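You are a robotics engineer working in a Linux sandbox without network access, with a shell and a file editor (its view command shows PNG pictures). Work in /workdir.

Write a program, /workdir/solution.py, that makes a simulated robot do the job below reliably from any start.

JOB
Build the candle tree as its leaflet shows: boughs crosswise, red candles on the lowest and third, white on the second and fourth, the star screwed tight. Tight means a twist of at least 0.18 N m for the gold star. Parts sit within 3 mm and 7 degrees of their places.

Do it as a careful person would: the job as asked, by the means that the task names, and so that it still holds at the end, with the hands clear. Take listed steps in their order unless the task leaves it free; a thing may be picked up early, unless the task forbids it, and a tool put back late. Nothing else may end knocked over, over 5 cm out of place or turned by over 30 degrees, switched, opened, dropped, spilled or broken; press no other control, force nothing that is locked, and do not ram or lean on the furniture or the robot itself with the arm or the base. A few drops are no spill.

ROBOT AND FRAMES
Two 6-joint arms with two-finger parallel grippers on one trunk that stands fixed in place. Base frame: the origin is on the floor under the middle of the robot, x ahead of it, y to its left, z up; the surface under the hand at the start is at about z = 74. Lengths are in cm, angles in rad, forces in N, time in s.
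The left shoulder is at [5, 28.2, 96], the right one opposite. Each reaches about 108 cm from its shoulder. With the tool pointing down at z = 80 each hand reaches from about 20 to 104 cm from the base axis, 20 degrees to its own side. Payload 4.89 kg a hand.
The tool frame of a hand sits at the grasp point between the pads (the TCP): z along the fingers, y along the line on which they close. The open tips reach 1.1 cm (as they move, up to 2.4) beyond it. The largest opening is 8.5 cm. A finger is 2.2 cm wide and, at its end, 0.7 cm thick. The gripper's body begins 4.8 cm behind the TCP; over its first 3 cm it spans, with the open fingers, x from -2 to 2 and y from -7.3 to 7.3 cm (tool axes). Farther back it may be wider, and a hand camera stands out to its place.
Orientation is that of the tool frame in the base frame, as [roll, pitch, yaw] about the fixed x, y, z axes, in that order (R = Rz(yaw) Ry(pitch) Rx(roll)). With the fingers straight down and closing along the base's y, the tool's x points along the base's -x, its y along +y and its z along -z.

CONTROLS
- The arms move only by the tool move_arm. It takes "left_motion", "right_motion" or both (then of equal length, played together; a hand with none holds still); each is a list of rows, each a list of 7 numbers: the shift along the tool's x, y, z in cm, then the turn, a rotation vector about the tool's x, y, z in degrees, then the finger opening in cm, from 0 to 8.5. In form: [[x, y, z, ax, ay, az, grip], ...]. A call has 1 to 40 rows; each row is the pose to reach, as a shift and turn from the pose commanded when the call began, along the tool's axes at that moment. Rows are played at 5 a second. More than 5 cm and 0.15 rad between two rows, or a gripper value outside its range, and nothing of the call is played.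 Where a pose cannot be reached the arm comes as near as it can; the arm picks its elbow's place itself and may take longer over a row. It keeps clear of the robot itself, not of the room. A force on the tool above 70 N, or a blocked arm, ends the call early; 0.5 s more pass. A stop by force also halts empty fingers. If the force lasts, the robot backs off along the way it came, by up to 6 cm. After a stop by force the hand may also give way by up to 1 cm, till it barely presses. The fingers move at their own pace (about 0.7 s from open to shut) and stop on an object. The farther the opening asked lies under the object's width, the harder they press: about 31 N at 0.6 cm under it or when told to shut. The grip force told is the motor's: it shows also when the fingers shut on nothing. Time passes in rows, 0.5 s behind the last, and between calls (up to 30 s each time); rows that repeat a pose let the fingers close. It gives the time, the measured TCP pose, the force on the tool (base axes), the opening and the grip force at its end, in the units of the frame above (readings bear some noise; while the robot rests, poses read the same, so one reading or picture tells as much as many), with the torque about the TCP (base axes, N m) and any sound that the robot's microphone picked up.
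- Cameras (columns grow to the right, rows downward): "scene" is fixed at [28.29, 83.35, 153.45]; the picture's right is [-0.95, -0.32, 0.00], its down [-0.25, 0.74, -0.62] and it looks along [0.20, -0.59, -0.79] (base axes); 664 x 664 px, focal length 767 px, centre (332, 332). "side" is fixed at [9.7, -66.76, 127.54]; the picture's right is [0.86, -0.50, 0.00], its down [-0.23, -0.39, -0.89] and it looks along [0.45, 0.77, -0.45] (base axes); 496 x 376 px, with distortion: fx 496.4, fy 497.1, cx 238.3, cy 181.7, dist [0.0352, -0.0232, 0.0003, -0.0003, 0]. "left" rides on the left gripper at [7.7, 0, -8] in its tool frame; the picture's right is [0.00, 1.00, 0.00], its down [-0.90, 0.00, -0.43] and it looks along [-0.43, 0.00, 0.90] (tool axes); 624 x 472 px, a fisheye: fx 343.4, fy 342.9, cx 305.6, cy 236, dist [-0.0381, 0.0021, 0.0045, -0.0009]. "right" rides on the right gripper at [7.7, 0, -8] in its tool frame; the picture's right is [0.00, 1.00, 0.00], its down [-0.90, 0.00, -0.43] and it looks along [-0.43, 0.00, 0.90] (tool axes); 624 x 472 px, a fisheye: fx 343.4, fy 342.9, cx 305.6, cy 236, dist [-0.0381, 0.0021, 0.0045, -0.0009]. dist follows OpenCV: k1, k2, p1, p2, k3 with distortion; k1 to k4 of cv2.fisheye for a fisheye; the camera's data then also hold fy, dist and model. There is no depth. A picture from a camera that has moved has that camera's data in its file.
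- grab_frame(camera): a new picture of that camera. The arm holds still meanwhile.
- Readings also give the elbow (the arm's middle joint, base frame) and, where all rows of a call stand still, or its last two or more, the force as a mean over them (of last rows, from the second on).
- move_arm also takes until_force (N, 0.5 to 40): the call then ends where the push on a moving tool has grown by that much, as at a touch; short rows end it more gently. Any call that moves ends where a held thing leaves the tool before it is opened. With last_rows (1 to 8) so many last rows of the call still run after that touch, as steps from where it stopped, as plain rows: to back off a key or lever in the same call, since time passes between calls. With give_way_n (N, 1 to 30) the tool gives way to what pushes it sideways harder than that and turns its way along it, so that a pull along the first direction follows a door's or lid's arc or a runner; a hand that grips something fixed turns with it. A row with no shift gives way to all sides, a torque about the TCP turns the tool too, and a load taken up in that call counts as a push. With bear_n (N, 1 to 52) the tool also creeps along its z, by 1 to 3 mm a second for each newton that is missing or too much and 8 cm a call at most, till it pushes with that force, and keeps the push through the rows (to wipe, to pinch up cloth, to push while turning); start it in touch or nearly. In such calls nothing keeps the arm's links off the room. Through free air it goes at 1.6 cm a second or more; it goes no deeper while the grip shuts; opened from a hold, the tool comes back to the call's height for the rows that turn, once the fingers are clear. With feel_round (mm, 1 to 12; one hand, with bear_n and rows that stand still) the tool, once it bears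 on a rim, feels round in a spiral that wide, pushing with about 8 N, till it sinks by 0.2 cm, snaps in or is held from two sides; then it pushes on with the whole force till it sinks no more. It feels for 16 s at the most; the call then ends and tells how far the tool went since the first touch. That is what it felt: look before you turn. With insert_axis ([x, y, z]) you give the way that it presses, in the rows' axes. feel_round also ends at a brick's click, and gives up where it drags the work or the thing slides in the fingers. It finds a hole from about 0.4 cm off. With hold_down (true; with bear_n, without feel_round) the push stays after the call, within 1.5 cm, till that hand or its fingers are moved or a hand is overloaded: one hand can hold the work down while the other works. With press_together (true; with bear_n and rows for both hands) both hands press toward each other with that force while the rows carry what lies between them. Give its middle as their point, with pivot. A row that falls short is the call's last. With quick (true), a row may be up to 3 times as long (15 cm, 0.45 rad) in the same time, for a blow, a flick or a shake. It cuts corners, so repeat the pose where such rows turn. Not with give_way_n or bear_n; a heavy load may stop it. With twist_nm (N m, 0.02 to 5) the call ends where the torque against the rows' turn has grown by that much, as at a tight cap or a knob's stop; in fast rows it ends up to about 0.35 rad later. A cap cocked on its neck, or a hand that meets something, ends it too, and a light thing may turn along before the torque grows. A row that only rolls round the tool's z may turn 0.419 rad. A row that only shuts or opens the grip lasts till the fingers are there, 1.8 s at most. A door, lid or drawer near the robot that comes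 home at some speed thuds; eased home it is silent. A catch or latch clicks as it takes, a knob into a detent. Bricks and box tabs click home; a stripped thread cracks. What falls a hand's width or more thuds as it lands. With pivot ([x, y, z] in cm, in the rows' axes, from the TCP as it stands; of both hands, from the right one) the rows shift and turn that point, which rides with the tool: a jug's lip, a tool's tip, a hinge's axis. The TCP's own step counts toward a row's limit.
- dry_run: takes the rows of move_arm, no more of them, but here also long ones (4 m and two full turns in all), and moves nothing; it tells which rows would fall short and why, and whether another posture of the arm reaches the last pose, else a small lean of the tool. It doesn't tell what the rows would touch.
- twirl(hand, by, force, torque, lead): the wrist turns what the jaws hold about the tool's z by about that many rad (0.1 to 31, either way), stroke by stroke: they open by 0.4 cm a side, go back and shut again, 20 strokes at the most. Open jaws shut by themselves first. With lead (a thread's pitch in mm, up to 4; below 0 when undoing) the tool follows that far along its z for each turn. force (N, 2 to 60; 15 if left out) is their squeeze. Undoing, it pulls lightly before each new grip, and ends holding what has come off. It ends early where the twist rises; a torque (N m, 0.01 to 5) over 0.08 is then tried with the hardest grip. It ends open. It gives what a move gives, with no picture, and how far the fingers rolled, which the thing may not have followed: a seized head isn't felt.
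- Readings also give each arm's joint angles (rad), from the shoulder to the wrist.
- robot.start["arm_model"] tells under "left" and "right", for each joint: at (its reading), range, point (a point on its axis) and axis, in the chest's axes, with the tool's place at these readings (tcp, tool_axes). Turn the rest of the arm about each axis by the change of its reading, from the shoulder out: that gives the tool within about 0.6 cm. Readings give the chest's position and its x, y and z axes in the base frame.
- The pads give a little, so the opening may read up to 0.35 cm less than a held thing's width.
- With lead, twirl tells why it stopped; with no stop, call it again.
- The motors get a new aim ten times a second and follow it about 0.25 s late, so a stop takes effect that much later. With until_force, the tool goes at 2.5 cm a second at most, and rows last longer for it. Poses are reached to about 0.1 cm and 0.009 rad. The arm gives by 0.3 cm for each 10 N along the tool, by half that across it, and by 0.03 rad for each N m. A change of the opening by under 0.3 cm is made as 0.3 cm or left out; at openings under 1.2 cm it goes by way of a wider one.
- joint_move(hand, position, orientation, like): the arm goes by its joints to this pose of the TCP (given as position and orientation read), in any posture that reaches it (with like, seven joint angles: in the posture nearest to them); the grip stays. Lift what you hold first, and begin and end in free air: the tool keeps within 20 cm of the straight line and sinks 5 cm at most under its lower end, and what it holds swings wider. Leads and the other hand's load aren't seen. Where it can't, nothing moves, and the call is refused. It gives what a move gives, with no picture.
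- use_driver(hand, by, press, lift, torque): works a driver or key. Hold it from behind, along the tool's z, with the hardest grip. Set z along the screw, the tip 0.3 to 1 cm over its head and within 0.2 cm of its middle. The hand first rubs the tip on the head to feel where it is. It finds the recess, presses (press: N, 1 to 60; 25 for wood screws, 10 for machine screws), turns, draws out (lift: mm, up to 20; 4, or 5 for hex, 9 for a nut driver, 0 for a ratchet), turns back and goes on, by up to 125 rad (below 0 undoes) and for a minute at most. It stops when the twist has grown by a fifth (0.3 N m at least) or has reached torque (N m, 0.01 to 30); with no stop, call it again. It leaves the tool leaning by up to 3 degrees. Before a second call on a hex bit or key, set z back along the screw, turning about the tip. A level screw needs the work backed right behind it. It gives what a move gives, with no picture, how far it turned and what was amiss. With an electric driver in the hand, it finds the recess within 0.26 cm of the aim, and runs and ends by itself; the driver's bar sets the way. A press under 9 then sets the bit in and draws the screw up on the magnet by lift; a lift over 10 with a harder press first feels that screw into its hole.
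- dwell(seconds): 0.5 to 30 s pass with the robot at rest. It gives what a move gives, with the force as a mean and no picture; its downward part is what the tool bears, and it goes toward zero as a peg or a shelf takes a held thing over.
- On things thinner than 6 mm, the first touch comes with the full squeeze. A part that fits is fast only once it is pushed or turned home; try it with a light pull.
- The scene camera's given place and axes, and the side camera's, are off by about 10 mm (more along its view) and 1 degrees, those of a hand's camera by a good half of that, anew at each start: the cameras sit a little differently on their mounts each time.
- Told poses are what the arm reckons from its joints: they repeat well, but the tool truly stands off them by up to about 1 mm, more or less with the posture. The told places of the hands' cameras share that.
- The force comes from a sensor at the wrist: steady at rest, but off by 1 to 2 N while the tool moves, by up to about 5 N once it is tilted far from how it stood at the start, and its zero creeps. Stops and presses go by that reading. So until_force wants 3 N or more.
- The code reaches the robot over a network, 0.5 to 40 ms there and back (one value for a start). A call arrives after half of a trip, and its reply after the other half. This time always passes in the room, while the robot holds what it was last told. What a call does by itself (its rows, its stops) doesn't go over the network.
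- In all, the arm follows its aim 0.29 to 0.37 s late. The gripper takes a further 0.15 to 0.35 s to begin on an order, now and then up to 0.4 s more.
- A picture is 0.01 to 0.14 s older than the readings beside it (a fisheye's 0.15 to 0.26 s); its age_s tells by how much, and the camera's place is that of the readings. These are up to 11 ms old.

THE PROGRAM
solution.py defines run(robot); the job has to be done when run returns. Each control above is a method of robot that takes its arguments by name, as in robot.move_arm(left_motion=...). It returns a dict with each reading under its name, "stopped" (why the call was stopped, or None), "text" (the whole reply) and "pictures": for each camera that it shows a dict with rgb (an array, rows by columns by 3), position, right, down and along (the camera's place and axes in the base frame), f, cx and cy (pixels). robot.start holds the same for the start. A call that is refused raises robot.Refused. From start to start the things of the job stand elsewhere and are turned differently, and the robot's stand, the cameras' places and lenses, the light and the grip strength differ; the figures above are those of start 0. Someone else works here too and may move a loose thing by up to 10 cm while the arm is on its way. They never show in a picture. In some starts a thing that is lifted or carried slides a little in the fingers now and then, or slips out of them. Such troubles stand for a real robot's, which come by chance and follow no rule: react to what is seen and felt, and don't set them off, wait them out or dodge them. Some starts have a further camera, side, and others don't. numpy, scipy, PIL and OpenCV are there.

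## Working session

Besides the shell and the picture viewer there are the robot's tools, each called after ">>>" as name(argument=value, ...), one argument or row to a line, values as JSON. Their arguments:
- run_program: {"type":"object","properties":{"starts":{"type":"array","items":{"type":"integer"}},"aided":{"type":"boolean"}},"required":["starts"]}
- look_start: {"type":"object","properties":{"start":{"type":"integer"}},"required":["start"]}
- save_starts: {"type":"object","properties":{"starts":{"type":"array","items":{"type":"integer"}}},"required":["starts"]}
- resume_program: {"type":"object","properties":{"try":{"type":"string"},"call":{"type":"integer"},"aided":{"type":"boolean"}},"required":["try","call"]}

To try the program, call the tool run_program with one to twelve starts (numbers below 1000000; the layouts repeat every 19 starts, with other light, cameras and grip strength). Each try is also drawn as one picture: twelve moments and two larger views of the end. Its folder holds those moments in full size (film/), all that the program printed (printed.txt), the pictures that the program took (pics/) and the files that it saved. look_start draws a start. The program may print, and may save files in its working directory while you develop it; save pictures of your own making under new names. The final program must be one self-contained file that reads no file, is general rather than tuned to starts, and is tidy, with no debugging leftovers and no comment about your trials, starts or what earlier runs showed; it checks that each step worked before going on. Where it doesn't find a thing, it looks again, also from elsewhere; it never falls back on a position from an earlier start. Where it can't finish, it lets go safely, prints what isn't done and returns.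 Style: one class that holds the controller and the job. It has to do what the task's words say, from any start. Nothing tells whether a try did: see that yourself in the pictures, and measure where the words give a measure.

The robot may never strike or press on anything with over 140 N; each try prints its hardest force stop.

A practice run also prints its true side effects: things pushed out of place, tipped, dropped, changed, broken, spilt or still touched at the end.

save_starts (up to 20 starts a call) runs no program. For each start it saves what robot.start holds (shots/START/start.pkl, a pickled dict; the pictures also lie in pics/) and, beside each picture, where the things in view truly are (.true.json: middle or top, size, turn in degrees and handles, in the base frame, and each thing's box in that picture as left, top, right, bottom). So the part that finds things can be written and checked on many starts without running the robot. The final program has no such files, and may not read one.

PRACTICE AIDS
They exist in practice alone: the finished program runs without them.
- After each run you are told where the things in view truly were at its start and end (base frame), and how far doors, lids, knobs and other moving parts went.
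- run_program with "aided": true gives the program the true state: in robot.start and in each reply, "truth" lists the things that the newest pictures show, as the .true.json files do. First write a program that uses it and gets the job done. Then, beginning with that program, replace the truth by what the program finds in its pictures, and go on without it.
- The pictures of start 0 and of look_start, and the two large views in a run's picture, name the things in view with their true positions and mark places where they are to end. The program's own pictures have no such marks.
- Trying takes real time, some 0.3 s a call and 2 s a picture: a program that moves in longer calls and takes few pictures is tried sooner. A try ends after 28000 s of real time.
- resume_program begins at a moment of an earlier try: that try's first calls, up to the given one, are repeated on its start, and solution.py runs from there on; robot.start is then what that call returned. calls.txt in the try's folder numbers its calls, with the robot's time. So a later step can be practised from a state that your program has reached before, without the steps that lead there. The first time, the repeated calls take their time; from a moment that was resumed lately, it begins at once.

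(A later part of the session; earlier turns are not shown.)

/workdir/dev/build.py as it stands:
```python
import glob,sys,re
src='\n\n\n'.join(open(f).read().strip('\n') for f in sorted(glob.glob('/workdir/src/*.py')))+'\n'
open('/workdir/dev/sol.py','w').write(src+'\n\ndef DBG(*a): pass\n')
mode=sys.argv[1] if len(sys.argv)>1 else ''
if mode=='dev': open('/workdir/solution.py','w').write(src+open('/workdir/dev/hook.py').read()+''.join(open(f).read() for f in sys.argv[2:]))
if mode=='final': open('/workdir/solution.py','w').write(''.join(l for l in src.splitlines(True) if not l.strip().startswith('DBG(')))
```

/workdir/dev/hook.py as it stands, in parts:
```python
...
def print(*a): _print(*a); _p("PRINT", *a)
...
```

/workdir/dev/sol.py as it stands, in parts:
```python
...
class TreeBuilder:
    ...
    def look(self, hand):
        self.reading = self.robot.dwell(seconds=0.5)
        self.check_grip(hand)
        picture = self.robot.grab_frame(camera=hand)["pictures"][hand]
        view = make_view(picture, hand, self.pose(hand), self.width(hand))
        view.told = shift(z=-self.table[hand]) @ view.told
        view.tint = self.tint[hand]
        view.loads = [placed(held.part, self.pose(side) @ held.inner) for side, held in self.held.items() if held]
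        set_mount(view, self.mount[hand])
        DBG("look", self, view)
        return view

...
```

>>> run_program(
  starts=[21,23,24,25,26,27,28,31,32,34],
)

```text
start 21: the program ran to its end; ended at 1265 s after 747 calls; force stops 0; side effects: none; picture: runs/027_start21/film.png
truly, at the start (base frame, cm): red tree stand middle [46.0, 18.0, 85.5], turned -168.0 degrees; longest green bough middle [45.4, 46.7, 74.6], turned 9.0 degrees; red candle middle [58.4, -5.8, 77.3], turned 82.0 degrees; red candle middle [62.2, -10.9, 77.3], turned 82.0 degrees; wooden bead middle [56.9, 1.2, 75.2], turned 28.0 degrees; long green bough middle [48.0, 54.8, 74.6], turned -2.0 degrees; white candle middle [57.1, -14.7, 77.3], turned 82.0 degrees; white candle middle [61.0, -19.8, 77.3], turned 82.0 degrees; wooden bead middle [45.8, 5.5, 75.2], turned 53.0 degrees; middle green bough middle [50.6, 39.0, 74.6], turned -3.0 degrees; red candle middle [56.5, -19.2, 77.3], turned 82.0 degrees; red candle middle [62.9, -6.4, 77.3], turned 82.0 degrees; wooden bead middle [51.0, -28.8, 75.2], turned -136.0 degrees; short green bough middle [46.2, 31.8, 74.6], turned 175.0 degrees; white candle middle [57.8, -10.2, 77.3], turned 82.0 degrees; white candle middle [61.6, -15.3, 77.3], turned 82.0 degrees
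truly, at the end (base frame, cm): red tree stand middle [45.9, 18.0, 85.5], turned -168.0 degrees; longest green bough middle [46.0, 18.0, 77.8], turned -78.0 degrees; red candle middle [44.6, 25.3, 87.6], turned 43.0 degrees; red candle middle [48.4, 6.8, 80.2], turned 48.0 degrees; wooden bead middle [45.9, 18.0, 87.0], turned -142.0 degrees; long green bough middle [46.0, 18.0, 81.5], turned -168.0 degrees; white candle middle [51.3, 19.0, 91.3], turned 58.0 degrees; white candle middle [55.2, 19.9, 83.9], turned -2.0 degrees; wooden bead middle [46.0, 18.0, 83.3], turned -145.0 degrees; middle green bough middle [46.0, 18.0, 85.2], turned -79.0 degrees; red candle middle [47.4, 10.8, 87.6], turned 5.0 degrees; red candle middle [43.6, 29.1, 80.2], turned 88.0 degrees; wooden bead middle [45.9, 18.1, 94.4], turned 70.0 degrees; short green bough middle [46.0, 18.0, 88.9], turned 11.0 degrees; white candle middle [36.8, 16.0, 83.9], turned -39.0 degrees; white candle middle [40.7, 17.0, 91.3], turned 88.0 degrees
The candle tree is built and its star is tight.

start 23: the program ran to its end; ended at 1345 s after 805 calls; force stops 0; side effects: none; picture: runs/027_start23/film.png
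truly, at the start (base frame, cm): red tree stand middle [55.8, 18.0, 85.5], turned -95.0 degrees; longest green bough middle [64.6, 55.3, 74.6], turned -3.0 degrees; red candle middle [55.0, 5.9, 77.3], turned 69.0 degrees; red candle middle [57.7, 0.1, 77.3], turned 69.0 degrees; wooden bead middle [38.6, 4.6, 75.2], turned -167.0 degrees; long green bough middle [43.8, 63.3, 74.6], turned 5.0 degrees; white candle middle [51.9, -2.5, 77.3], turned 69.0 degrees; white candle middle [54.5, -8.3, 77.3], turned 69.0 degrees; wooden bead middle [59.2, -14.9, 75.2], turned -31.0 degrees; middle green bough middle [57.2, 36.4, 74.6], turned 79.0 degrees; red candle middle [50.3, -6.7, 77.3], turned 69.0 degrees; red candle middle [59.2, 4.3, 77.3], turned 69.0 degrees; wooden bead middle [49.0, 35.0, 75.2], turned -145.0 degrees; short green bough middle [64.6, 41.0, 74.6], turned 98.0 degrees; white candle middle [53.4, 1.7, 77.3], turned 69.0 degrees; white candle middle [56.1, -4.1, 77.3], turned 69.0 degrees
truly, at the end (base frame, cm): red tree stand middle [54.9, 20.3, 85.5], turned -97.0 degrees; longest green bough middle [54.9, 20.3, 77.8], turned -7.0 degrees; red candle middle [43.6, 21.7, 80.2], turned 128.0 degrees; red candle middle [47.6, 21.3, 87.6], turned 81.0 degrees; wooden bead middle [54.9, 20.4, 90.7], turned -38.0 degrees; long green bough middle [54.9, 20.3, 81.5], turned -98.0 degrees; white candle middle [56.2, 29.6, 83.9], turned 74.0 degrees; white candle middle [54.2, 15.0, 91.3], turned 94.0 degrees; wooden bead middle [54.9, 20.2, 94.4], turned 48.0 degrees; middle green bough middle [54.9, 20.3, 85.2], turned 172.0 degrees; red candle middle [62.3, 19.3, 87.6], turned 111.0 degrees; red candle middle [66.2, 18.9, 80.2], turned 80.0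 degrees; wooden bead middle [54.9, 20.2, 79.6], turned -145.0 degrees; short green bough middle [54.9, 20.3, 88.9], turned -97.0 degrees; white candle middle [53.7, 11.0, 83.9], turned 89.0 degrees; white candle middle [55.6, 25.7, 91.3], turned 126.0 degrees
Trying again: the 18 cm bough slipped out of the fingers.
Trying again: the 18 cm bough slipped out of the fingers.
The candle tree is built and its star is tight.

start 24: the program ran to its end; ended at 1223 s after 728 calls; force stops 0; side effects: none; picture: runs/027_start24/film.png
truly, at the start (base frame, cm): red tree stand middle [45.3, 25.1, 85.5], turned 123.0 degrees; longest green bough middle [38.8, 49.8, 74.6], turned 1.0 degrees; red candle middle [48.9, 2.3, 77.3], turned 92.0 degrees; red candle middle [53.6, -2.1, 77.3], turned 92.0 degrees; wooden bead middle [32.8, 12.2, 75.2], turned -166.0 degrees; long green bough middle [44.6, 61.7, 74.6], turned -5.0 degrees; white candle middle [49.2, -6.7, 77.3], turned 92.0 degrees; white candle middle [53.9, -11.0, 77.3], turned 92.0 degrees; wooden bead middle [30.3, -18.5, 75.2], turned 61.0 degrees; middle green bough middle [39.9, 43.7, 74.6], turned 9.0 degrees; red candle middle [49.4, -11.2, 77.3], turned 92.0 degrees; red candle middle [53.4, 2.4, 77.3], turned 92.0 degrees; wooden bead middle [49.4, -23.4, 75.2], turned -108.0 degrees; short green bough middle [38.8, 55.1, 74.6], turned -5.0 degrees; white candle middle [49.1, -2.2, 77.3], turned 92.0 degrees; white candle middle [53.7, -6.6, 77.3], turned 92.0 degrees
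truly, at the end (base frame, cm): red tree stand middle [45.3, 25.1, 85.5], turned 123.0 degrees; longest green bough middle [45.3, 25.2, 77.8], turned -56.0 degrees; red candle middle [49.3, 18.9, 87.6], turned 93.0 degrees; red candle middle [41.3, 31.3, 87.6], turned 21.0 degrees; wooden bead middle [45.4, 25.2, 83.3], turned -176.0 degrees; long green bough middle [45.4, 25.1, 81.5], turned 33.0 degrees; white candle middle [37.5, 20.0, 83.9], turned 37.0 degrees; white candle middle [40.8, 22.2, 91.3], turned -142.0 degrees; wooden bead middle [45.4, 25.1, 94.4], turned 152.0 degrees; middle green bough middle [45.3, 25.1, 85.2], turned -57.0 degrees; red candle middle [51.7, 15.7, 80.2], turned 79.0 degrees; red candle middle [39.0, 34.6, 80.2], turned 170.0 degrees; wooden bead middle [45.4, 25.2, 90.7], turned -59.0 degrees; short green bough middle [45.4, 25.1, 88.9], turned -148.0 degrees; white candle middle [53.2, 30.3, 83.9], turned 79.0 degrees; white candle middle [49.9, 28.0, 91.3], turned 127.0 degrees
The candle tree is built and its star is tight.

start 25: the program ran to its end; ended at 1340 s after 761 calls; force stops 0; side effects: none; picture: runs/027_start25/film.png
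truly, at the start (base frame, cm): red tree stand middle [42.1, 16.9, 85.5], turned 85.0 degrees; longest green bough middle [38.0, 48.8, 74.6], turned -3.0 degrees; red candle middle [47.8, 1.9, 77.3], turned 93.0 degrees; red candle middle [52.5, -2.4, 77.3], turned 93.0 degrees; wooden bead middle [32.1, 30.1, 75.2], turned 103.0 degrees; long green bough middle [35.2, 61.6, 74.6], turned 0.0 degrees; white candle middle [48.3, -7.1, 77.3], turned 93.0 degrees; white candle middle [53.0, -11.4, 77.3], turned 93.0 degrees; wooden bead middle [31.0, -3.9, 75.2], turned 135.0 degrees; middle green bough middle [46.1, 40.3, 74.6], turned 4.0 degrees; red candle middle [48.5, -11.6, 77.3], turned 93.0 degrees; red candle middle [52.3, 2.1, 77.3], turned 93.0 degrees; wooden bead middle [37.2, -16.5, 75.2], turned -39.0 degrees; short green bough middle [41.8, 55.7, 74.6], turned -10.0 degrees; white candle middle [48.0, -2.6, 77.3], turned 93.0 degrees; white candle middle [52.7, -6.9, 77.3], turned 93.0 degrees
truly, at the end (base frame, cm): red tree stand middle [42.1, 16.9, 85.5], turned 85.0 degrees; longest green bough middle [42.2, 16.9, 77.8], turned 84.0 degrees; red candle middle [43.3, 28.2, 80.2], turned 89.0 degrees; red candle middle [42.8, 24.3, 87.6], turned 75.0 degrees; wooden bead middle [42.1, 16.9, 83.3], turned -94.0 degrees; long green bough middle [42.2, 16.9, 81.5], turned 174.0 degrees; white candle middle [36.8, 17.5, 91.3], turned 89.0 degrees; white candle middle [51.5, 16.0, 83.9], turned -140.0 degrees; wooden bead middle [42.1, 16.9, 87.0], turned 173.0 degrees; middle green bough middle [42.1, 16.9, 85.2], turned 84.0 degrees; red candle middle [41.4, 9.6, 87.6], turned 44.0 degrees; red candle middle [41.0, 5.5, 80.2], turned 131.0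 degrees; wooden bead middle [42.1, 16.9, 90.7], turned 120.0 degrees; short green bough middle [42.1, 16.9, 88.9], turned 174.0 degrees; white candle middle [32.8, 17.8, 83.9], turned 179.0 degrees; white candle middle [47.5, 16.3, 91.3], turned 88.0 degrees
The candle tree is built and its star is tight.

start 26: the program ran to its end; ended at 1276 s after 743 calls; force stops 0; side effects: none; picture: runs/027_start26/film.png
truly, at the start (base frame, cm): red tree stand middle [45.1, 16.5, 85.5], turned -88.0 degrees; longest green bough middle [46.5, 46.0, 74.6], turned 10.0 degrees; red candle middle [54.9, -4.7, 77.3], turned 88.0 degrees; red candle middle [59.3, -9.3, 77.3], turned 88.0 degrees; wooden bead middle [53.6, -25.3, 75.2], turned 105.0 degrees; long green bough middle [52.8, 53.8, 74.6], turned 5.0 degrees; white candle middle [54.7, -13.7, 77.3], turned 88.0 degrees; white candle middle [59.0, -18.3, 77.3], turned 88.0 degrees; wooden bead middle [43.0, 3.8, 75.2], turned 45.0 degrees; middle green bough middle [46.0, 38.3, 74.6], turned -3.0 degrees; red candle middle [54.5, -18.2, 77.3], turned 88.0 degrees; red candle middle [59.4, -4.8, 77.3], turned 88.0 degrees; wooden bead middle [40.7, -7.8, 75.2], turned 97.0 degrees; short green bough middle [36.4, 29.8, 74.6], turned -149.0 degrees; white candle middle [54.8, -9.2, 77.3], turned 88.0 degrees; white candle middle [59.2, -13.8, 77.3], turned 88.0 degrees
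truly, at the end (base frame, cm): red tree stand middle [45.1, 16.5, 85.5], turned -88.0 degrees; longest green bough middle [45.1, 16.5, 77.8], turned 92.0 degrees; red candle middle [45.3, 9.1, 87.6], turned -15.0 degrees; red candle middle [44.9, 23.8, 87.6], turned 32.0 degrees; wooden bead middle [45.0, 16.5, 94.4], turned -44.0 degrees; long green bough middle [45.1, 16.4, 81.5], turned -178.0 degrees; white candle middle [39.6, 16.3, 91.3], turned -20.0 degrees; white candle middle [35.6, 16.1, 83.9], turned 46.0 degrees; wooden bead middle [45.1, 16.5, 87.0], turned 62.0 degrees; middle green bough middle [45.1, 16.4, 85.2], turned 92.0 degrees; red candle middle [45.4, 5.1, 80.2], turned 136.0 degrees; red candle middle [44.7, 27.9, 80.2], turned 45.0 degrees; wooden bead middle [45.0, 16.5, 90.7], turned -171.0 degrees; short green bough middle [45.0, 16.4, 88.9], turned -179.0 degrees; white candle middle [50.4, 16.6, 91.3], turned 57.0 degrees; white candle middle [54.5, 16.8, 83.9], turned -43.0 degrees
The candle tree is built and its star is tight.

start 27: the program ran to its end; ended at 1329 s after 766 calls; force stops 0; side effects: none; picture: runs/027_start27/film.png
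truly, at the start (base frame, cm): red tree stand middle [52.6, 24.0, 85.5], turned -152.0 degrees; longest green bough middle [45.6, 44.0, 74.6], turned 1.0 degrees; red candle middle [49.2, -4.1, 77.3], turned 106.0 degrees; red candle middle [54.7, -7.2, 77.3], turned 106.0 degrees; wooden bead middle [40.0, 15.8, 75.2], turned 144.0 degrees; long green bough middle [48.2, 57.3, 74.6], turned 3.0 degrees; white candle middle [51.6, -12.7, 77.3], turned 106.0 degrees; white candle middle [57.2, -15.8, 77.3], turned 106.0 degrees; wooden bead middle [56.9, 5.6, 75.2], turned -178.0 degrees; middle green bough middle [37.7, 37.0, 74.6], turned 6.0 degrees; red candle middle [52.9, -17.1, 77.3], turned 106.0 degrees; red candle middle [53.5, -2.8, 77.3], turned 106.0 degrees; wooden bead middle [32.5, -22.1, 75.2], turned 153.0 degrees; short green bough middle [45.8, 50.2, 74.6], turned -11.0 degrees; white candle middle [50.4, -8.4, 77.3], turned 106.0 degrees; white candle middle [56.0, -11.5, 77.3], turned 106.0 degrees
truly, at the end (base frame, cm): red tree stand middle [52.6, 23.9, 85.5], turned -152.0 degrees; longest green bough middle [52.6, 23.9, 77.8], turned 117.0 degrees; red candle middle [49.1, 30.6, 87.6], turned 88.0 degrees; red candle middle [55.9, 17.4, 87.6], turned 118.0 degrees; wooden bead middle [52.6, 24.0, 79.6], turned 130.0 degrees; long green bough middle [52.6, 23.9, 81.5], turned -152.0 degrees; white candle middle [47.7, 21.5, 91.3], turned 103.0 degrees; white candle middle [44.3, 19.4, 83.9], turned 133.0 degrees; wooden bead middle [52.5, 23.9, 83.3], turned 92.0 degrees; middle green bough middle [52.5, 24.0, 85.2], turned -63.0 degrees; red candle middle [57.7, 13.8, 80.2], turned 163.0 degrees; red candle middle [47.4, 34.1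, 80.2], turned 163.0 degrees; wooden bead middle [52.6, 24.0, 87.0], turned -26.0 degrees; short green bough middle [52.6, 24.0, 88.9], turned 27.0 degrees; white candle middle [60.9, 28.4, 83.9], turned 72.0 degrees; white candle middle [57.4, 26.5, 91.3], turned 118.0 degrees
Trying again: the bead is not where it was.
The candle tree is built and its star is tight.

start 28: the program ran to its end; ended at 1195 s after 736 calls; force stops 0; side effects: none; picture: runs/027_start28/film.png
truly, at the start (base frame, cm): red tree stand middle [61.2, 23.1, 85.5], turned 152.0 degrees; longest green bough middle [55.6, 44.9, 74.6], turned 2.0 degrees; red candle middle [59.4, -3.1, 77.3], turned 63.0 degrees; red candle middle [61.3, -9.2, 77.3], turned 63.0 degrees; wooden bead middle [44.3, 2.0, 75.2], turned -176.0 degrees; long green bough middle [63.0, 56.1, 74.6], turned 3.0 degrees; white candle middle [55.3, -11.1, 77.3], turned 63.0 degrees; white candle middle [57.2, -17.2, 77.3], turned 63.0 degrees; wooden bead middle [48.5, 12.5, 75.2], turned -58.0 degrees; middle green bough middle [49.0, 37.0, 74.6], turned -11.0 degrees; red candle middle [53.2, -15.1, 77.3], turned 63.0 degrees; red candle middle [63.4, -5.1, 77.3], turned 63.0 degrees; wooden bead middle [51.5, -27.0, 75.2], turned -158.0 degrees; short green bough middle [57.1, 50.7, 74.6], turned -1.0 degrees; white candle middle [57.3, -7.1, 77.3], turned 63.0 degrees; white candle middle [59.3, -13.2, 77.3], turned 63.0 degrees
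truly, at the end (base frame, cm): red tree stand middle [61.1, 23.2, 85.5], turned 152.0 degrees; longest green bough middle [61.1, 23.2, 77.8], turned -29.0 degrees; red candle middle [51.1, 28.7, 80.2], turned 109.0 degrees; red candle middle [54.6, 26.7, 87.6], turned 62.0 degrees; wooden bead middle [61.1, 23.2, 90.7], turned 173.0 degrees; long green bough middle [61.1, 23.2, 81.5], turned 61.0 degrees; white candle middle [58.6, 18.4, 91.3], turned -55.0 degrees; white candle middle [56.5, 15.0, 83.9], turned 61.0 degrees; wooden bead middle [61.2, 23.2, 83.3], turned 0.0 degrees; middle green bough middle [61.1, 23.2, 85.2], turned -29.0 degrees; red candle middle [67.6, 19.6, 87.6], turned 64.0 degrees; red candle middle [71.1, 17.7, 80.2], turned 50.0 degrees; wooden bead middle [61.1, 23.2, 94.4], turned -57.0 degrees; short green bough middle [61.2, 23.2, 88.9], turned 61.0 degrees; white candle middle [65.7, 31.4, 83.9], turned 62.0 degrees; white candle middle [63.7, 27.9, 91.3], turned 94.0 degrees
Trying again: the 10 cm bough slipped out of the fingers.
The candle tree is built and its star is tight.

start 31: the program ran to its end; ended at 1423 s after 787 calls; force stops 0; side effects: none; picture: runs/027_start31/film.png
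truly, at the start (base frame, cm): red tree stand middle [51.6, 13.7, 85.5], turned 58.0 degrees; longest green bough middle [57.3, 44.6, 74.6], turned 174.0 degrees; red candle middle [57.1, -12.8, 77.3], turned 93.0 degrees; red candle middle [61.8, -17.1, 77.3], turned 93.0 degrees; wooden bead middle [50.2, -12.8, 75.2], turned -9.0 degrees; long green bough middle [52.8, 51.5, 74.6], turned -4.0 degrees; white candle middle [57.6, -21.8, 77.3], turned 93.0 degrees; white candle middle [62.3, -26.1, 77.3], turned 93.0 degrees; wooden bead middle [62.2, 1.2, 75.2], turned -20.0 degrees; middle green bough middle [50.1, 32.9, 74.6], turned -38.0 degrees; red candle middle [57.8, -26.3, 77.3], turned 93.0 degrees; red candle middle [61.6, -12.6, 77.3], turned 93.0 degrees; wooden bead middle [49.6, 1.1, 75.2], turned 38.0 degrees; short green bough middle [64.8, 28.1, 74.6], turned -90.0 degrees; white candle middle [57.3, -17.3, 77.3], turned 93.0 degrees; white candle middle [62.1, -21.6, 77.3], turned 93.0 degrees
truly, at the end (base frame, cm): red tree stand middle [51.6, 13.7, 85.5], turned 58.0 degrees; longest green bough middle [51.5, 13.7, 77.8], turned 149.0 degrees; red candle middle [61.2, 7.7, 80.2], turned -165.0 degrees; red candle middle [45.3, 17.5, 87.6], turned 149.0 degrees; wooden bead middle [51.6, 13.6, 87.0], turned 81.0 degrees; long green bough middle [51.6, 13.6, 81.5], turned -122.0 degrees; white candle middle [54.5, 18.2, 91.3], turned 122.0 degrees; white candle middle [46.6, 5.6, 83.9], turned 149.0 degrees; wooden bead middle [51.6, 13.6, 83.3], turned 10.0 degrees; middle green bough middle [51.6, 13.6, 85.2], turned -32.0 degrees; red candle middle [41.8, 19.6, 80.2], turned -166.0 degrees; red candle middle [57.9, 9.8, 87.6],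 turned 107.0 degrees; wooden bead middle [51.6, 13.7, 79.6], turned 9.0 degrees; short green bough middle [51.6, 13.6, 88.9], turned 58.0 degrees; white candle middle [56.6, 21.6, 83.9], turned 60.0 degrees; white candle middle [48.8, 9.1, 91.3], turned 123.0 degrees
Trying again: the fingers missed the 14 cm bough.
Trying again: the fingers missed the 10 cm bough.
Trying again: there is no room to handle the 14 cm bough.
Trying again: there is no room to handle the 14 cm bough.
Trying again: there is no room to handle the 14 cm bough.
The candle tree is built and its star is tight.

start 32: the program ran to its end; ended at 1219 s after 705 calls; force stops 0; side effects: none; picture: runs/027_start32/film.png
truly, at the start (base frame, cm): red tree stand middle [56.6, 2.4, 85.5], turned -180.0 degrees; longest green bough middle [52.1, 40.1, 74.6], turned -2.0 degrees; red candle middle [50.6, -13.6, 77.3], turned 88.0 degrees; red candle middle [54.9, -18.2, 77.3], turned 88.0 degrees; wooden bead middle [46.5, -7.1, 75.2], turned -73.0 degrees; long green bough middle [47.7, 52.0, 74.6], turned 2.0 degrees; white candle middle [50.3, -22.6, 77.3], turned 88.0 degrees; white candle middle [54.7, -27.2, 77.3], turned 88.0 degrees; wooden bead middle [45.3, -1.1, 75.2], turned -158.0 degrees; middle green bough middle [43.8, 28.3, 74.6], turned -27.0 degrees; red candle middle [50.2, -27.1, 77.3], turned 88.0 degrees; red candle middle [55.1, -13.7, 77.3], turned 88.0 degrees; wooden bead middle [39.3, 4.2, 75.2], turned 44.0 degrees; short green bough middle [47.3, 46.7, 74.6], turned 1.0 degrees; white candle middle [50.4, -18.1, 77.3], turned 88.0 degrees; white candle middle [54.8, -22.7, 77.3], turned 88.0 degrees
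truly, at the end (base frame, cm): red tree stand middle [56.6, 2.4, 85.5], turned -180.0 degrees; longest green bough middle [56.5, 2.4, 77.8], turned 90.0 degrees; red candle middle [56.5, 13.7, 80.2], turned 45.0 degrees; red candle middle [56.6, 9.8, 87.6], turned 13.0 degrees; wooden bead middle [56.6, 2.5, 83.3], turned -90.0 degrees; long green bough middle [56.6, 2.4, 81.5], turned 180.0 degrees; white candle middle [61.9, 2.3, 91.3], turned 86.0 degrees; white candle middle [51.1, 2.5, 91.3], turned 73.0 degrees; wooden bead middle [56.6, 2.4, 79.6], turned -132.0 degrees; middle green bough middle [56.6, 2.4, 85.2], turned 90.0 degrees; red candle middle [56.6, -5.0, 87.6], turned 43.0 degrees; red candle middle [56.6, -9.0, 80.2], turned 44.0 degrees; wooden bead middle [56.6, 2.3, 87.0], turned 30.0 degrees; short green bough middle [56.6, 2.4, 88.9], turned 179.0 degrees; white candle middle [47.2, 2.4, 83.9], turned -46.0 degrees; white candle middle [66.0, 2.4, 83.9], turned -46.0 degrees
The candle tree is built and its star is tight.

start 34: the program ran to its end; ended at 867 s after 345 calls; force stops 0; side effects: none; picture: runs/027_start34/film.png
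truly, at the start (base frame, cm): red tree stand middle [34.8, 34.9, 85.5], turned 155.0 degrees; longest green bough middle [41.8, 53.6, 74.6], turned -1.0 degrees; red candle middle [48.1, 12.1, 77.3], turned 54.0 degrees; red candle middle [49.2, 5.8, 77.3], turned 54.0 degrees; wooden bead middle [31.8, -12.3, 75.2], turned -121.0 degrees; long green bough middle [44.1, 67.2, 74.6], turned -4.0 degrees; white candle middle [42.9, 4.8, 77.3], turned 54.0 degrees; white candle middle [43.9, -1.5, 77.3], turned 54.0 degrees; wooden bead middle [44.2, -8.2, 75.2], turned -81.0 degrees; middle green bough middle [46.3, 47.0, 74.6], turned 0.0 degrees; red candle middle [40.3, 1.1, 77.3], turned 54.0 degrees; red candle middle [51.8, 9.5, 77.3], turned 54.0 degrees; wooden bead middle [39.3, -11.9, 75.2], turned 0.0 degrees; short green bough middle [41.9, 59.8, 74.6], turned -1.0 degrees; white candle middle [45.5, 8.5, 77.3], turned 54.0 degrees; white candle middle [46.5, 2.2, 77.3], turned 54.0 degrees
truly, at the end (base frame, cm): red tree stand middle [34.8, 34.9, 85.5], turned 155.0 degrees; longest green bough middle [34.8, 34.8, 77.8], turned 65.0 degrees; red candle middle [39.7, 45.2, 80.2], turned 25.0 degrees; red candle middle [49.2, 5.8, 77.3], turned 54.0 degrees; wooden bead middle [31.8, -12.3, 75.2], turned -121.0 degrees; long green bough middle [44.1, 67.2, 74.6], turned -4.0 degrees; white candle middle [42.9, 4.8, 77.3], turned 54.0 degrees; white candle middle [43.9, -1.5, 77.3], turned 54.0 degrees; wooden bead middle [44.2, -8.2, 75.2], turned -81.0 degrees; middle green bough middle [61.9, 52.0, 74.6], turned 45.0 degrees; red candle middle [40.3, 1.1, 77.3], turned 54.0 degrees; red candle middle [32.0, 12.9, 76.7], turned 107.0 degrees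; wooden bead middle [39.3, -11.9, 75.2], turned 0.0 degrees; short green bough middle [41.9, 59.8, 74.6], turned -1.0 degrees; white candle middle [45.5, 8.5, 77.3], turned 54.0 degrees; white candle middle [46.5, 2.2, 77.3], turned 54.0 degrees
Trying again: the right hand was stopped on its way.
Trying again: there is no room to mount the red candle as it is held.
Trying again: there is no room to mount the red candle as it is held.
Trying again: the right hand was stopped on its way.
Trying again: the right hand was stopped on its way.
Trying again: the right hand was stopped on its way.
Trying again: the right hand was stopped on its way.
Trying again: there is no room to mount the red candle as it is held.
The job is not done: there is no room to mount the red candle as it is held. Not on the tree: 22 cm bough, 18 cm bough, 14 cm bough, 10 cm bough, star, red candle, white candle, white candle, red candle, white candle, red candle, white candle, bead, bead, bead, bead
```

View /workdir/runs/027_start34/film.png

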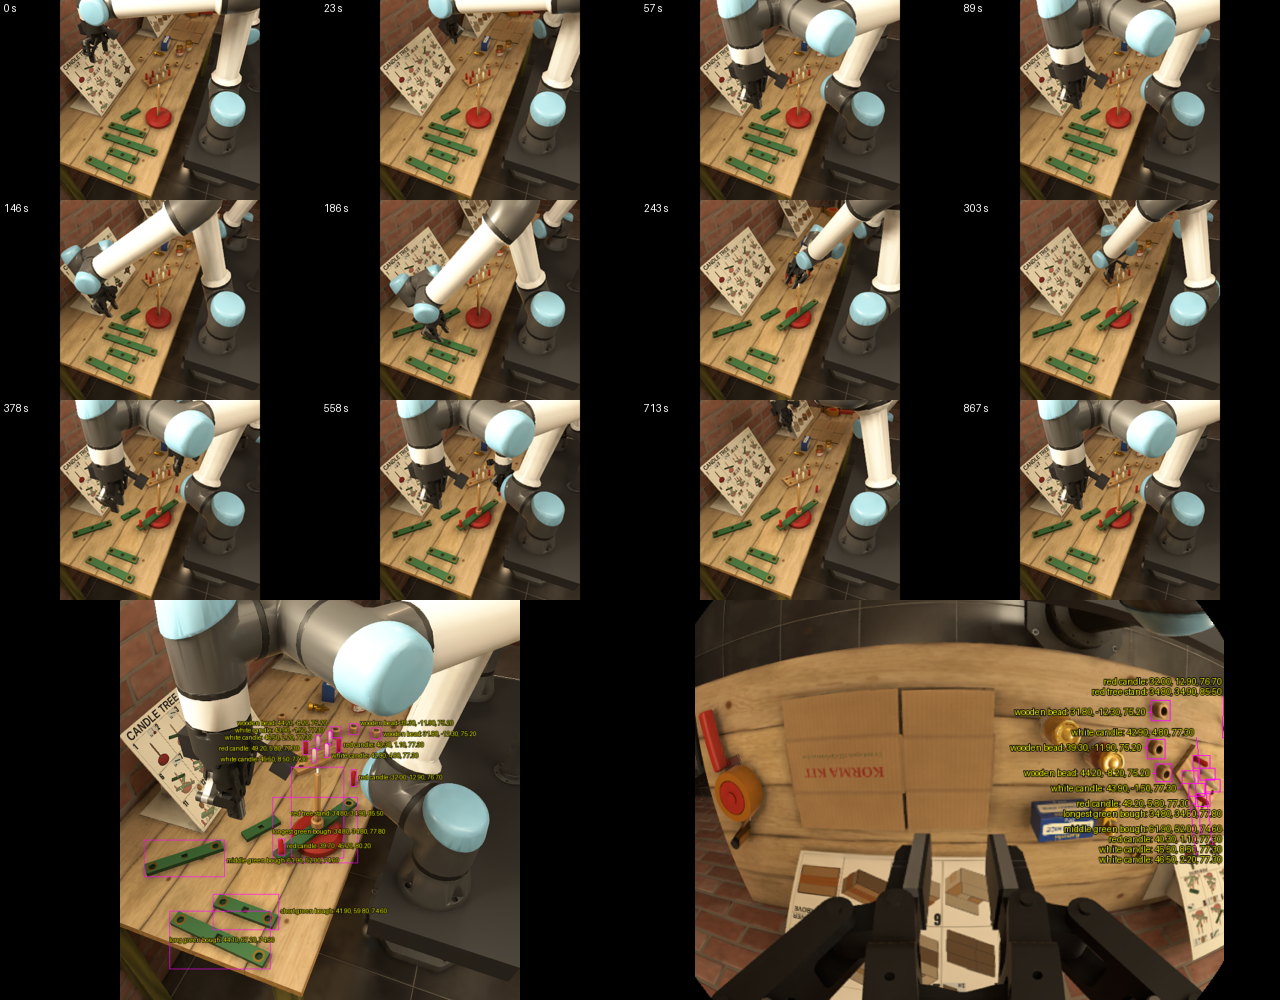

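```bash
cd /workdir && ls runs/027_start34 && grep -n -i "stop\|short" runs/027_start34/calls.txt | cut -c1-260 | head -30; sed -n 1,5p runs/027_start34/calls.txt | cut -c1-300
```

```text
calls.txt
film
film.png
pics
printed.txt
solution.py
1 1.9 s move_arm
2 3.5 s move_arm
3 6.7 s move_arm
4 9.3 s move_arm
5 10.3 s dwell
```

```bash
cd /workdir && cat dev/hook.py | head -120; cat dev/show.sh; python dev/build.py dev
```

```text
# ======== development hook ========
import pickle, time, traceback
np.set_printoptions(precision=2, suppress=True, linewidth=220, legacy="1.25")
_L = Record(out=[], views=[], fits=[], t0=time.process_time(), calls=0, job=None)
def _p(*a): _L.out.append(" ".join(f"{x:.2f}" if isinstance(x, (float, np.floating)) else str(x) for x in a))
def _true(job, point, kind=""):
    T = [t for t in job.reading.get("truth", []) if kind in t["name"]]
    if not T: return None
    t = min(T, key=lambda t: norm(np.array(t["centre"]) - (0, 0, 74) - point))
    d = point - t["centre"] + (0, 0, 74)
    return (d, t["yaw"], t["tilt"]) if norm(d) < 3 else None
def _plain(v):
    if isinstance(v, list): return [(p.name, p.pose, p.last_seen, p.host and p.host.name, p.seat) for p in v]
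    return v.astype(np.float16) if isinstance(v, np.ndarray) else None if isinstance(v, Record) else v
class _Counted:
    def __init__(self, robot): self._robot = robot
    def __getattr__(self, name):
        thing = getattr(self._robot, name)
        if name in ("start", "Refused"): return thing
        def call(**k):
            _L.calls += 1
            return thing(**k)
        return call
def DBG(tag, *a):
    if tag == "move":
        job, hand, goal, err, opt = a; r = job.reading; _L.job = job
        heard = [l for l in r["text"].split("\n") if "heard" in l]
        _p("    mv", hand[0], f"t{r['clock']:.0f}", goal[:3, 3], "e", err, "F", r[hand + "_ft_force"], "w", r[hand + "_width"], str(r["stopped"] or "")[:40], *heard)
        if heard: _p("HEARD", *heard)
    elif tag == "look":
        job, v = a; v.number = len(_L.views); v.truth = job.reading.get("truth"); _L.views.append(v); _p("    look", v.number)
    elif tag == "fit":
        part, pose, views, res, others, floor = a
        if len(views) <= 3:
            _L.fits.append((part.name, pose, [v.number for v in views], res, [(o.name, o.pose) for o in others], floor))
            _p("    fit", len(_L.fits) - 1, part.name, [v.number for v in views], as_vector(inv(pose) @ res.pose), res.score, res.marks)
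    elif tag in ("cand", "bough"): _p("    " + tag, *a)
    elif tag == "  twist": _p(tag, *a[:2], _true(a[2], middle(a[2].stand), "stand"))
    elif tag == "dry":
        if "in reach" not in a[0]: _p("dry", a[0][:200])
    elif tag == "tree":
        job, r = a; t = _true(job, middle(placed(job.stand, r.pose)), "stand")
        _p("  tree", (r.pose - job.stand.pose)[:2, 3], r.score, "true", t and t[0][:2])
    elif tag == "stock":
        job, scene = a
        _p("stock", [p.name for p in job.missing()], f"cpu {time.process_time() - _L.t0:.0f}")
        for p in job.things(): _p("    ", p.name, middle(p), round(lean(p.pose)), _true(job, middle(p)))
        f = lambda H: np.where((H < 0)[..., None], 90, cv2.applyColorMap(np.uint8(np.sqrt(np.clip(H, 0, 30) / 30) * 255), cv2.COLORMAP_TURBO))
        cv2.imwrite(f"map{len(_L.views)}.png", np.vstack([f(scene.measured), f(job.maps()[..., 0])]))
    elif tag == "post":
        job, = a; t = _true(job, middle(job.stand), "stand"); _p("post", job.stand.pose[:2, 3], bearing(job.stand.pose[:, 0]), t and (t[0], round(wrap(bearing(job.stand.pose[:, 0]) - t[1], 90), 1)))
    elif tag == "closed":
        job, hand, part = a; _p("closed", part.name, _true(job, middle(part)), job.force(hand), job.reading[hand + "_finger_force"])
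    elif tag == "held":
        job, hand, d, res = a; _p("held", d, res.score, "true", _true(job, middle(placed(job.held[hand].part, res.pose))))
    elif tag == "planted":
        job, hand = a[:2]; _p("planted", *a[2:], [t["tilt"] for t in job.reading.get("truth", []) if "bough" in t["name"]])
    elif tag == "added":
        job, part = a; pickle.dump({k: _plain(v) for k, v in vars(job).items() if k not in ("robot", "reading", "setbacks", "boughs", "candles")}, open(f"snap{len(job.tree) - 1}_{_L.calls}.pkl", "wb")); _p("ADDED", part.name, _true(job, middle(part), part.kind), "stand", _true(job, middle(job.stand), "stand"), f"t {job.reading['clock']:.0f} cpu {time.process_time() - _L.t0:.0f}")
    else: _p(tag, *a)
_run, _print = run, print
def print(*a): _print(*a); _p("PRINT", *a)
def run(robot):
    try: _run(_Counted(robot))
    except Exception: print(traceback.format_exc()[-1500:])
    open("log.txt", "w").write("\n".join(_L.out) + "\n")
    V = []
    for v in _L.views:
        d = {k: x for k, x in vars(v).items() if k not in ("maps", "free", "rgb", "loads")}
        d["jpg"] = cv2.imencode(".jpg", v.rgb, [cv2.IMWRITE_JPEG_QUALITY, 97, cv2.IMWRITE_JPEG_SAMPLING_FACTOR, cv2.IMWRITE_JPEG_SAMPLING_FACTOR_444])[1].tobytes(); d["loads"] = [(o.name, o.pose) for o in v.loads]; V.append(d)
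    j = _L.job
    pickle.dump(dict(views=V, fits=_L.fits, relief=j.relief.astype(np.float16), clutter=j.clutter.astype(np.float16), tree=[(p.name, p.pose) for p in j.tree], loose=[(p.name, p.pose) for p in j.loose]), open("dbg.pkl", "wb"))
#!/bin/bash
# show.sh run from-pattern count [mv]
X='^    fit\|^    look\|^     \|^    bough'; [ -z "$4" ] && X="$X\|^    mv"
grep -v "$X" /workdir/runs/$1/log.txt | awk -v n=${5:-1} "/$2/{p++} p>=n" | sed 's/np.float64//g; s/array//g; s/  */ /g; s/PRINT Trying again: /!!/' | awk '!/cand .*\(0\.[0-3]/' | cut -c1-165 | head -$3
```

View /workdir/runs/027_start31/film.png

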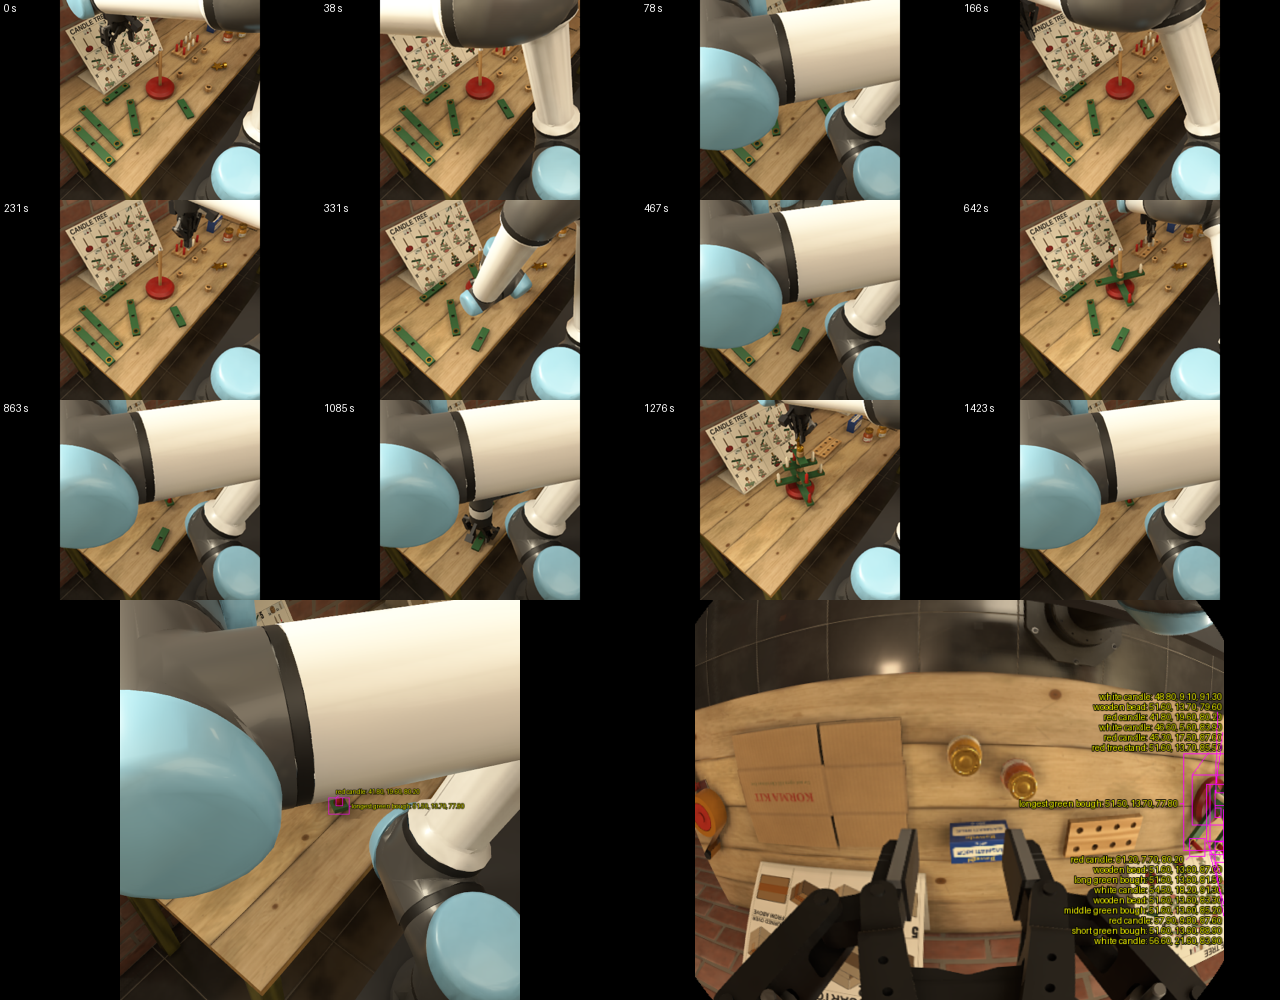

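>>> run_program(
  starts=[34,31],
  aided=true,
)

```text
start 34: the program ran to its end; ended at 1305 s after 719 calls; force stops 0; side effects: none; picture: runs/028_start34/film.png
truly, at the start (base frame, cm): red tree stand middle [34.8, 34.9, 85.5], turned 155.0 degrees; longest green bough middle [41.8, 53.6, 74.6], turned -1.0 degrees; red candle middle [48.1, 12.1, 77.3], turned 54.0 degrees; red candle middle [49.2, 5.8, 77.3], turned 54.0 degrees; wooden bead middle [31.8, -12.3, 75.2], turned -121.0 degrees; long green bough middle [44.1, 67.2, 74.6], turned -4.0 degrees; white candle middle [42.9, 4.8, 77.3], turned 54.0 degrees; white candle middle [43.9, -1.5, 77.3], turned 54.0 degrees; wooden bead middle [44.2, -8.2, 75.2], turned -81.0 degrees; middle green bough middle [46.3, 47.0, 74.6], turned 0.0 degrees; red candle middle [40.3, 1.1, 77.3], turned 54.0 degrees; red candle middle [51.8, 9.5, 77.3], turned 54.0 degrees; wooden bead middle [39.3, -11.9, 75.2], turned 0.0 degrees; short green bough middle [41.9, 59.8, 74.6], turned -1.0 degrees; white candle middle [45.5, 8.5, 77.3], turned 54.0 degrees; white candle middle [46.5, 2.2, 77.3], turned 54.0 degrees
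truly, at the end (base frame, cm): red tree stand middle [34.8, 34.9, 85.5], turned 155.0 degrees; longest green bough middle [34.7, 34.9, 77.8], turned -25.0 degrees; red candle middle [45.0, 30.0, 80.2], turned 116.0 degrees; red candle middle [41.5, 31.7, 87.6], turned 62.0 degrees; wooden bead middle [34.8, 34.9, 87.0], turned 34.0 degrees; long green bough middle [34.8, 34.9, 81.5], turned 65.0 degrees; white candle middle [37.1, 39.7, 91.3], turned 86.0 degrees; white candle middle [30.8, 26.3, 83.9], turned 176.0 degrees; wooden bead middle [34.8, 34.9, 94.4], turned 59.0 degrees; middle green bough middle [34.8, 34.9, 85.2], turned 155.0 degrees; red candle middle [28.2, 38.1, 87.6], turned -76.0 degrees; red candle middle [24.5, 39.8, 80.2], turned 43.0 degrees; wooden bead middle [34.8, 34.9, 90.7], turned 125.0 degrees; short green bough middle [34.8, 34.9, 88.9], turned 64.0 degrees; white candle middle [38.8, 43.4, 83.9], turned 15.0 degrees; white candle middle [32.4, 30.0, 91.3], turned 115.0 degrees
The candle tree is built and its star is tight.

start 31: the program ran to its end; ended at 1338 s after 770 calls; force stops 0; side effects: none; picture: runs/028_start31/film.png
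truly, at the start (base frame, cm): red tree stand middle [51.6, 13.7, 85.5], turned 58.0 degrees; longest green bough middle [57.3, 44.6, 74.6], turned 174.0 degrees; red candle middle [57.1, -12.8, 77.3], turned 93.0 degrees; red candle middle [61.8, -17.1, 77.3], turned 93.0 degrees; wooden bead middle [50.2, -12.8, 75.2], turned -9.0 degrees; long green bough middle [52.8, 51.5, 74.6], turned -4.0 degrees; white candle middle [57.6, -21.8, 77.3], turned 93.0 degrees; white candle middle [62.3, -26.1, 77.3], turned 93.0 degrees; wooden bead middle [62.2, 1.2, 75.2], turned -20.0 degrees; middle green bough middle [50.1, 32.9, 74.6], turned -38.0 degrees; red candle middle [57.8, -26.3, 77.3], turned 93.0 degrees; red candle middle [61.6, -12.6, 77.3], turned 93.0 degrees; wooden bead middle [49.6, 1.1, 75.2], turned 38.0 degrees; short green bough middle [64.8, 28.1, 74.6], turned -90.0 degrees; white candle middle [57.3, -17.3, 77.3], turned 93.0 degrees; white candle middle [62.1, -21.6, 77.3], turned 93.0 degrees
truly, at the end (base frame, cm): red tree stand middle [51.5, 13.7, 85.5], turned 58.0 degrees; longest green bough middle [51.5, 13.6, 77.8], turned -122.0 degrees; red candle middle [57.5, 23.3, 80.2], turned 104.0 degrees; red candle middle [55.4, 19.9, 87.6], turned 107.0 degrees; wooden bead middle [51.5, 13.7, 90.7], turned 6.0 degrees; long green bough middle [51.5, 13.6, 81.5], turned 149.0 degrees; white candle middle [59.6, 8.8, 83.9], turned -165.0 degrees; white candle middle [43.5, 18.5, 83.9], turned -165.0 degrees; wooden bead middle [51.6, 13.7, 83.3], turned -47.0 degrees; middle green bough middle [51.5, 13.6, 85.2], turned -122.0 degrees; red candle middle [45.5, 3.9, 80.2], turned 105.0 degrees; red candle middle [47.5, 7.4, 87.6],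 turned 148.0 degrees; wooden bead middle [51.6, 13.7, 79.6], turned -110.0 degrees; short green bough middle [51.6, 13.7, 88.9], turned 148.0 degrees; white candle middle [56.2, 10.9, 91.3], turned 93.0 degrees; white candle middle [47.0, 16.5, 91.3], turned 104.0 degrees
The candle tree is built and its star is tight.
```

```bash
cd /workdir && awk '{printf "%s:%s:%s ", $1, $2, $4} END {print ""}' runs/027_start34/calls.txt | sed 's/move_arm/m/g; s/dwell/d/g; s/grab_frame/G/g; s/dry_run/DRY/g' | tr ' ' '\n' | sed -n '170,260p' | tr '\n' ' '; echo; grep -n "^site\|^costs\|^plan\|unreach" runs/028_start34/log.txt | sed 's/array//g; s/  */ /g' | cut -c1-200 | head -30; grep -n "^site\|^costs" runs/028_start31/log.txt
```

```text
170:300.1:G 171:303.0:m 172:304.5:m 173:306.9:m 174:306.9:DRY 175:310.7:m 176:311.8:d 177:311.8:G 178:313.8:m 179:314.9:d 180:314.9:G 181:316.3:m 182:318.7:m 183:319.7:d 184:319.7:G 185:321.3:m 186:323.0:m 187:324.1:d 188:324.1:G 189:328.3:m 190:328.4:DRY 191:333.8:m 192:334.8:d 193:334.9:G 194:336.1:m 195:339.2:m 196:340.3:d 197:340.3:G 198:343.1:m 199:344.7:m 200:346.8:m 201:346.9:DRY 202:351.9:m 203:351.9:DRY 204:352.0:DRY 205:352.0:DRY 206:352.1:DRY 207:358.7:m 208:361.2:m 209:363.7:m 210:365.2:m 211:367.5:m 212:368.2:DRY 213:373.7:m 214:374.7:d 215:374.8:G 216:377.9:m 217:381.0:m 218:382.0:d 219:382.1:G 220:384.9:m 221:386.6:m 222:389.0:m 223:389.0:DRY 224:395.7:m 225:429.1:m 226:454.6:m 227:455.6:d 228:455.7:G 229:460.3:m 230:461.3:d 231:461.3:G 232:466.3:m 233:467.4:d 234:467.4:G 235:472.0:m 236:473.0:d 237:473.1:G 238:478.1:m 239:479.2:d 240:479.2:G 241:484.2:m 242:485.3:d 243:485.3:G 244:489.9:m 245:490.9:d 246:491.0:G 247:525.4:m 248:525.5:DRY 249:558.2:m 250:558.2:DRY 251:559.4:m 252:565.8:m 253:568.4:m 254:570.8:m 255:572.3:m 256:574.6:m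 257:582.9:m 258:592.4:m 259:593.5:d 260:593.5:G 
150:costs [1.34 0.01 0.02 0.96 1.72 0.01] False
151:costs [0.96 1.84 0.01 1.07 0.09 0.01] False
152:site [4.053548811405298, 3.977627192668376]
153:plan 26 cm bough 8 ('left', 1.22, [([ 44.54, 53.59, 2.9 , 46.39, -0.32, 173.12]), ([ 37.24, 33.83, 6.1 , 40.27, -8.93, 150.29])])
199:plan bead 120 ('left', 0.19, [([ 39.44, 18.92, 2.83, 14.79, -36.03, 42.95]), ([ 35.04, 33.75, 7.23, 36.28, -25.41, 105.37])])
245:plan red candle 288 ('left', 0.44, [([48.19, 12.09, 6. , 0. , 0. , 0.46]), ([45.2 , 29.94, 8.9 , -0. , 0. , 64.98])])
281:planted [0. 0. 0.] [ 0.01 0.02 0.12 0.34 -0.24 -0.28] [0, 0, 0, 0]
290:plan red candle 54 ('left', 3.12, [([52.29, 9.7 , 5.91, -5.7 , 21.5 , 29.32]), ([24.9 , 39.93, 8.79, -3.9 , 21.6 , 19.79])])
326:planted [0. 0. 0.] [-0.02 -0.03 0.31 1.22 1.57 0.38] [0, 0, 0, 0]
335:plan 22 cm bough 32 ('left', 1.47, [([ 46.75, 66.99, 2.9 , 45.54, -1.67, 169.95]), ([ 36.01, 37.35, 9.8 , -30. , -19.11, -111.98])])
360:plan 22 cm bough 32 ('left', 1.47, [([ 46.75, 66.99, 2.9 , 45.54, -1.67, 169.95]), ([ 36.01, 37.35, 9.8 , -30. , -19.11, -111.98])])
406:plan bead 96 ('right', 1.98, [([ 62.7 , -9.71, 2.83, 4.78, -37.8 , 13.87]), ([ 35.01, 33.68, 10.93, 31.38, -28.76, 91.13])])
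450:plan white candle 240 ('left', 0.85, [([45.58, 8.47, 6. , 0. , -0. , 15.34]), ([ 38.84, 43.36, 12.6 , 0. , 0. , -25.02])])
485:planted [0. 0. 0.] [-0.03 0. 0.17 0.24 -0.41 0.33] [0, 0, 0, 0]
495:plan white candle 216 ('right', 1.16, [([43.97, -1.43, 6. , -0. , -0. , 0.53]), ([ 31.01, 26.44, 12.68, 0.36, 0.17, 124.82])])
530:planted [0. 0. 0.] [ 0.08 0.04 0.2 0.36 0.38 -0.85] [0, 0, 0, 0]
540:plan 18 cm bough 8 ('left', 2.19, [([ 52.92, 51.87, 2.94, 8.19, -19.79, 44.27]), ([ 38.82, 32.98, 13.5 , 28.3 , -6.28, 152.68])])
584:plan bead 72 ('right', 2.03, [([ 31.05, -11.48, 2.83, -14.88, -36.01, -43.22]), ([ 35.22, 33.73, 14.63, 36.28, -25.41, 105.37])])
629:plan red candle 144 ('left', 0.85, [([49.25, 5.8 , 6. , 0. , 0. , 14.74]), ([41.55, 31.75, 16.3 , 0. , 0. , 19.98])])
664:planted [0. 0. 0.] [ 0.02 -0.03 0.09 0.25 -0.19 0.18] [0, 0, 0, 0]
673:plan red candle 30 ('left', 3.65, [([ 39.93, 0.85, 5.91, 5.8 , -21.49, 29.83]), ([ 28.27, 38.57, 16.23, -19.28, -16.39, -98.26])])
709:planted [0. 0. 0.] [ 0.01 0.05 0.08 -0.29 -0.28 0.01] [0, 0, 0, 0]
718:plan 14 cm bough 20 ('left', 0.69, [([ 44.58, 59.74, 2.9 , 46.33, -0.42, 172.91]), ([ 35.99, 37.17, 17.2 , -30. , -19.11, -111.97])])
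763:plan bead 48 ('right', 1.33, [([ 38.28, -11.58, 2.83, -5.07, -37.77, -14.74]), ([ 35.29, 33.76, 18.33, 36.28, -25.41, 105.37])])
805:plan white candle 144 ('left', 0.94, [([42.92, 4.87, 6. , -0. , -0. , 0.06]), ([37.09, 39.79, 20. , 0. , 0. , 34.98])])
840:planted [0. 0. 0.] [ 0.03 -0.04 0.21 -0.34 0.17 -0.41] [0, 0, 0, 0]
849:plan white candle 72 ('left', 0.67, [([46.59, 2.23, 6. , -0. , -0. , 0.01]), ([32.52, 30.03, 20. , 0.11, -0.36, 65.18])])
885:planted [0. 0. 0.] [-0.01 0.03 0.21 0.3 -0.28 0.14] [0, 0, 0, 0]
894:plan 10 cm bough 6 ('left', -1.83, [([ 50.46, 39.55, 2.9 , -31.94, -17.51, -119.22]), ([ 37.17, 33.83, 20.9 , 40.27, -8.93, 150.29])])
937:plan bead 72 ('left', 1.02, [([ 44.29, -8.19, 2.85, 0. , -0. , -75.21]), ([34.83, 34.79, 22.05, -0. , 0. , 64.98])])
148:costs [0.8  0.   0.   0.75 0.   0.  ] False
149:costs [0.75 0.   0.   0.8  0.   0.  ] False
150:site [1.5583774854291006, 1.5583774854291006]
176:costs [0.8  0.   0.   0.75 0.   0.  ] False
177:costs [0.75 0.   0.   0.8  0.   0.  ] False
178:site [1.5583774854291006, 1.5583774854291006]
```

```bash
cd /workdir && cat > solution.py <<'EOF'
def run(robot):
    print(robot.start["text"][:1500])
EOF
```

```text
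(no output)
```

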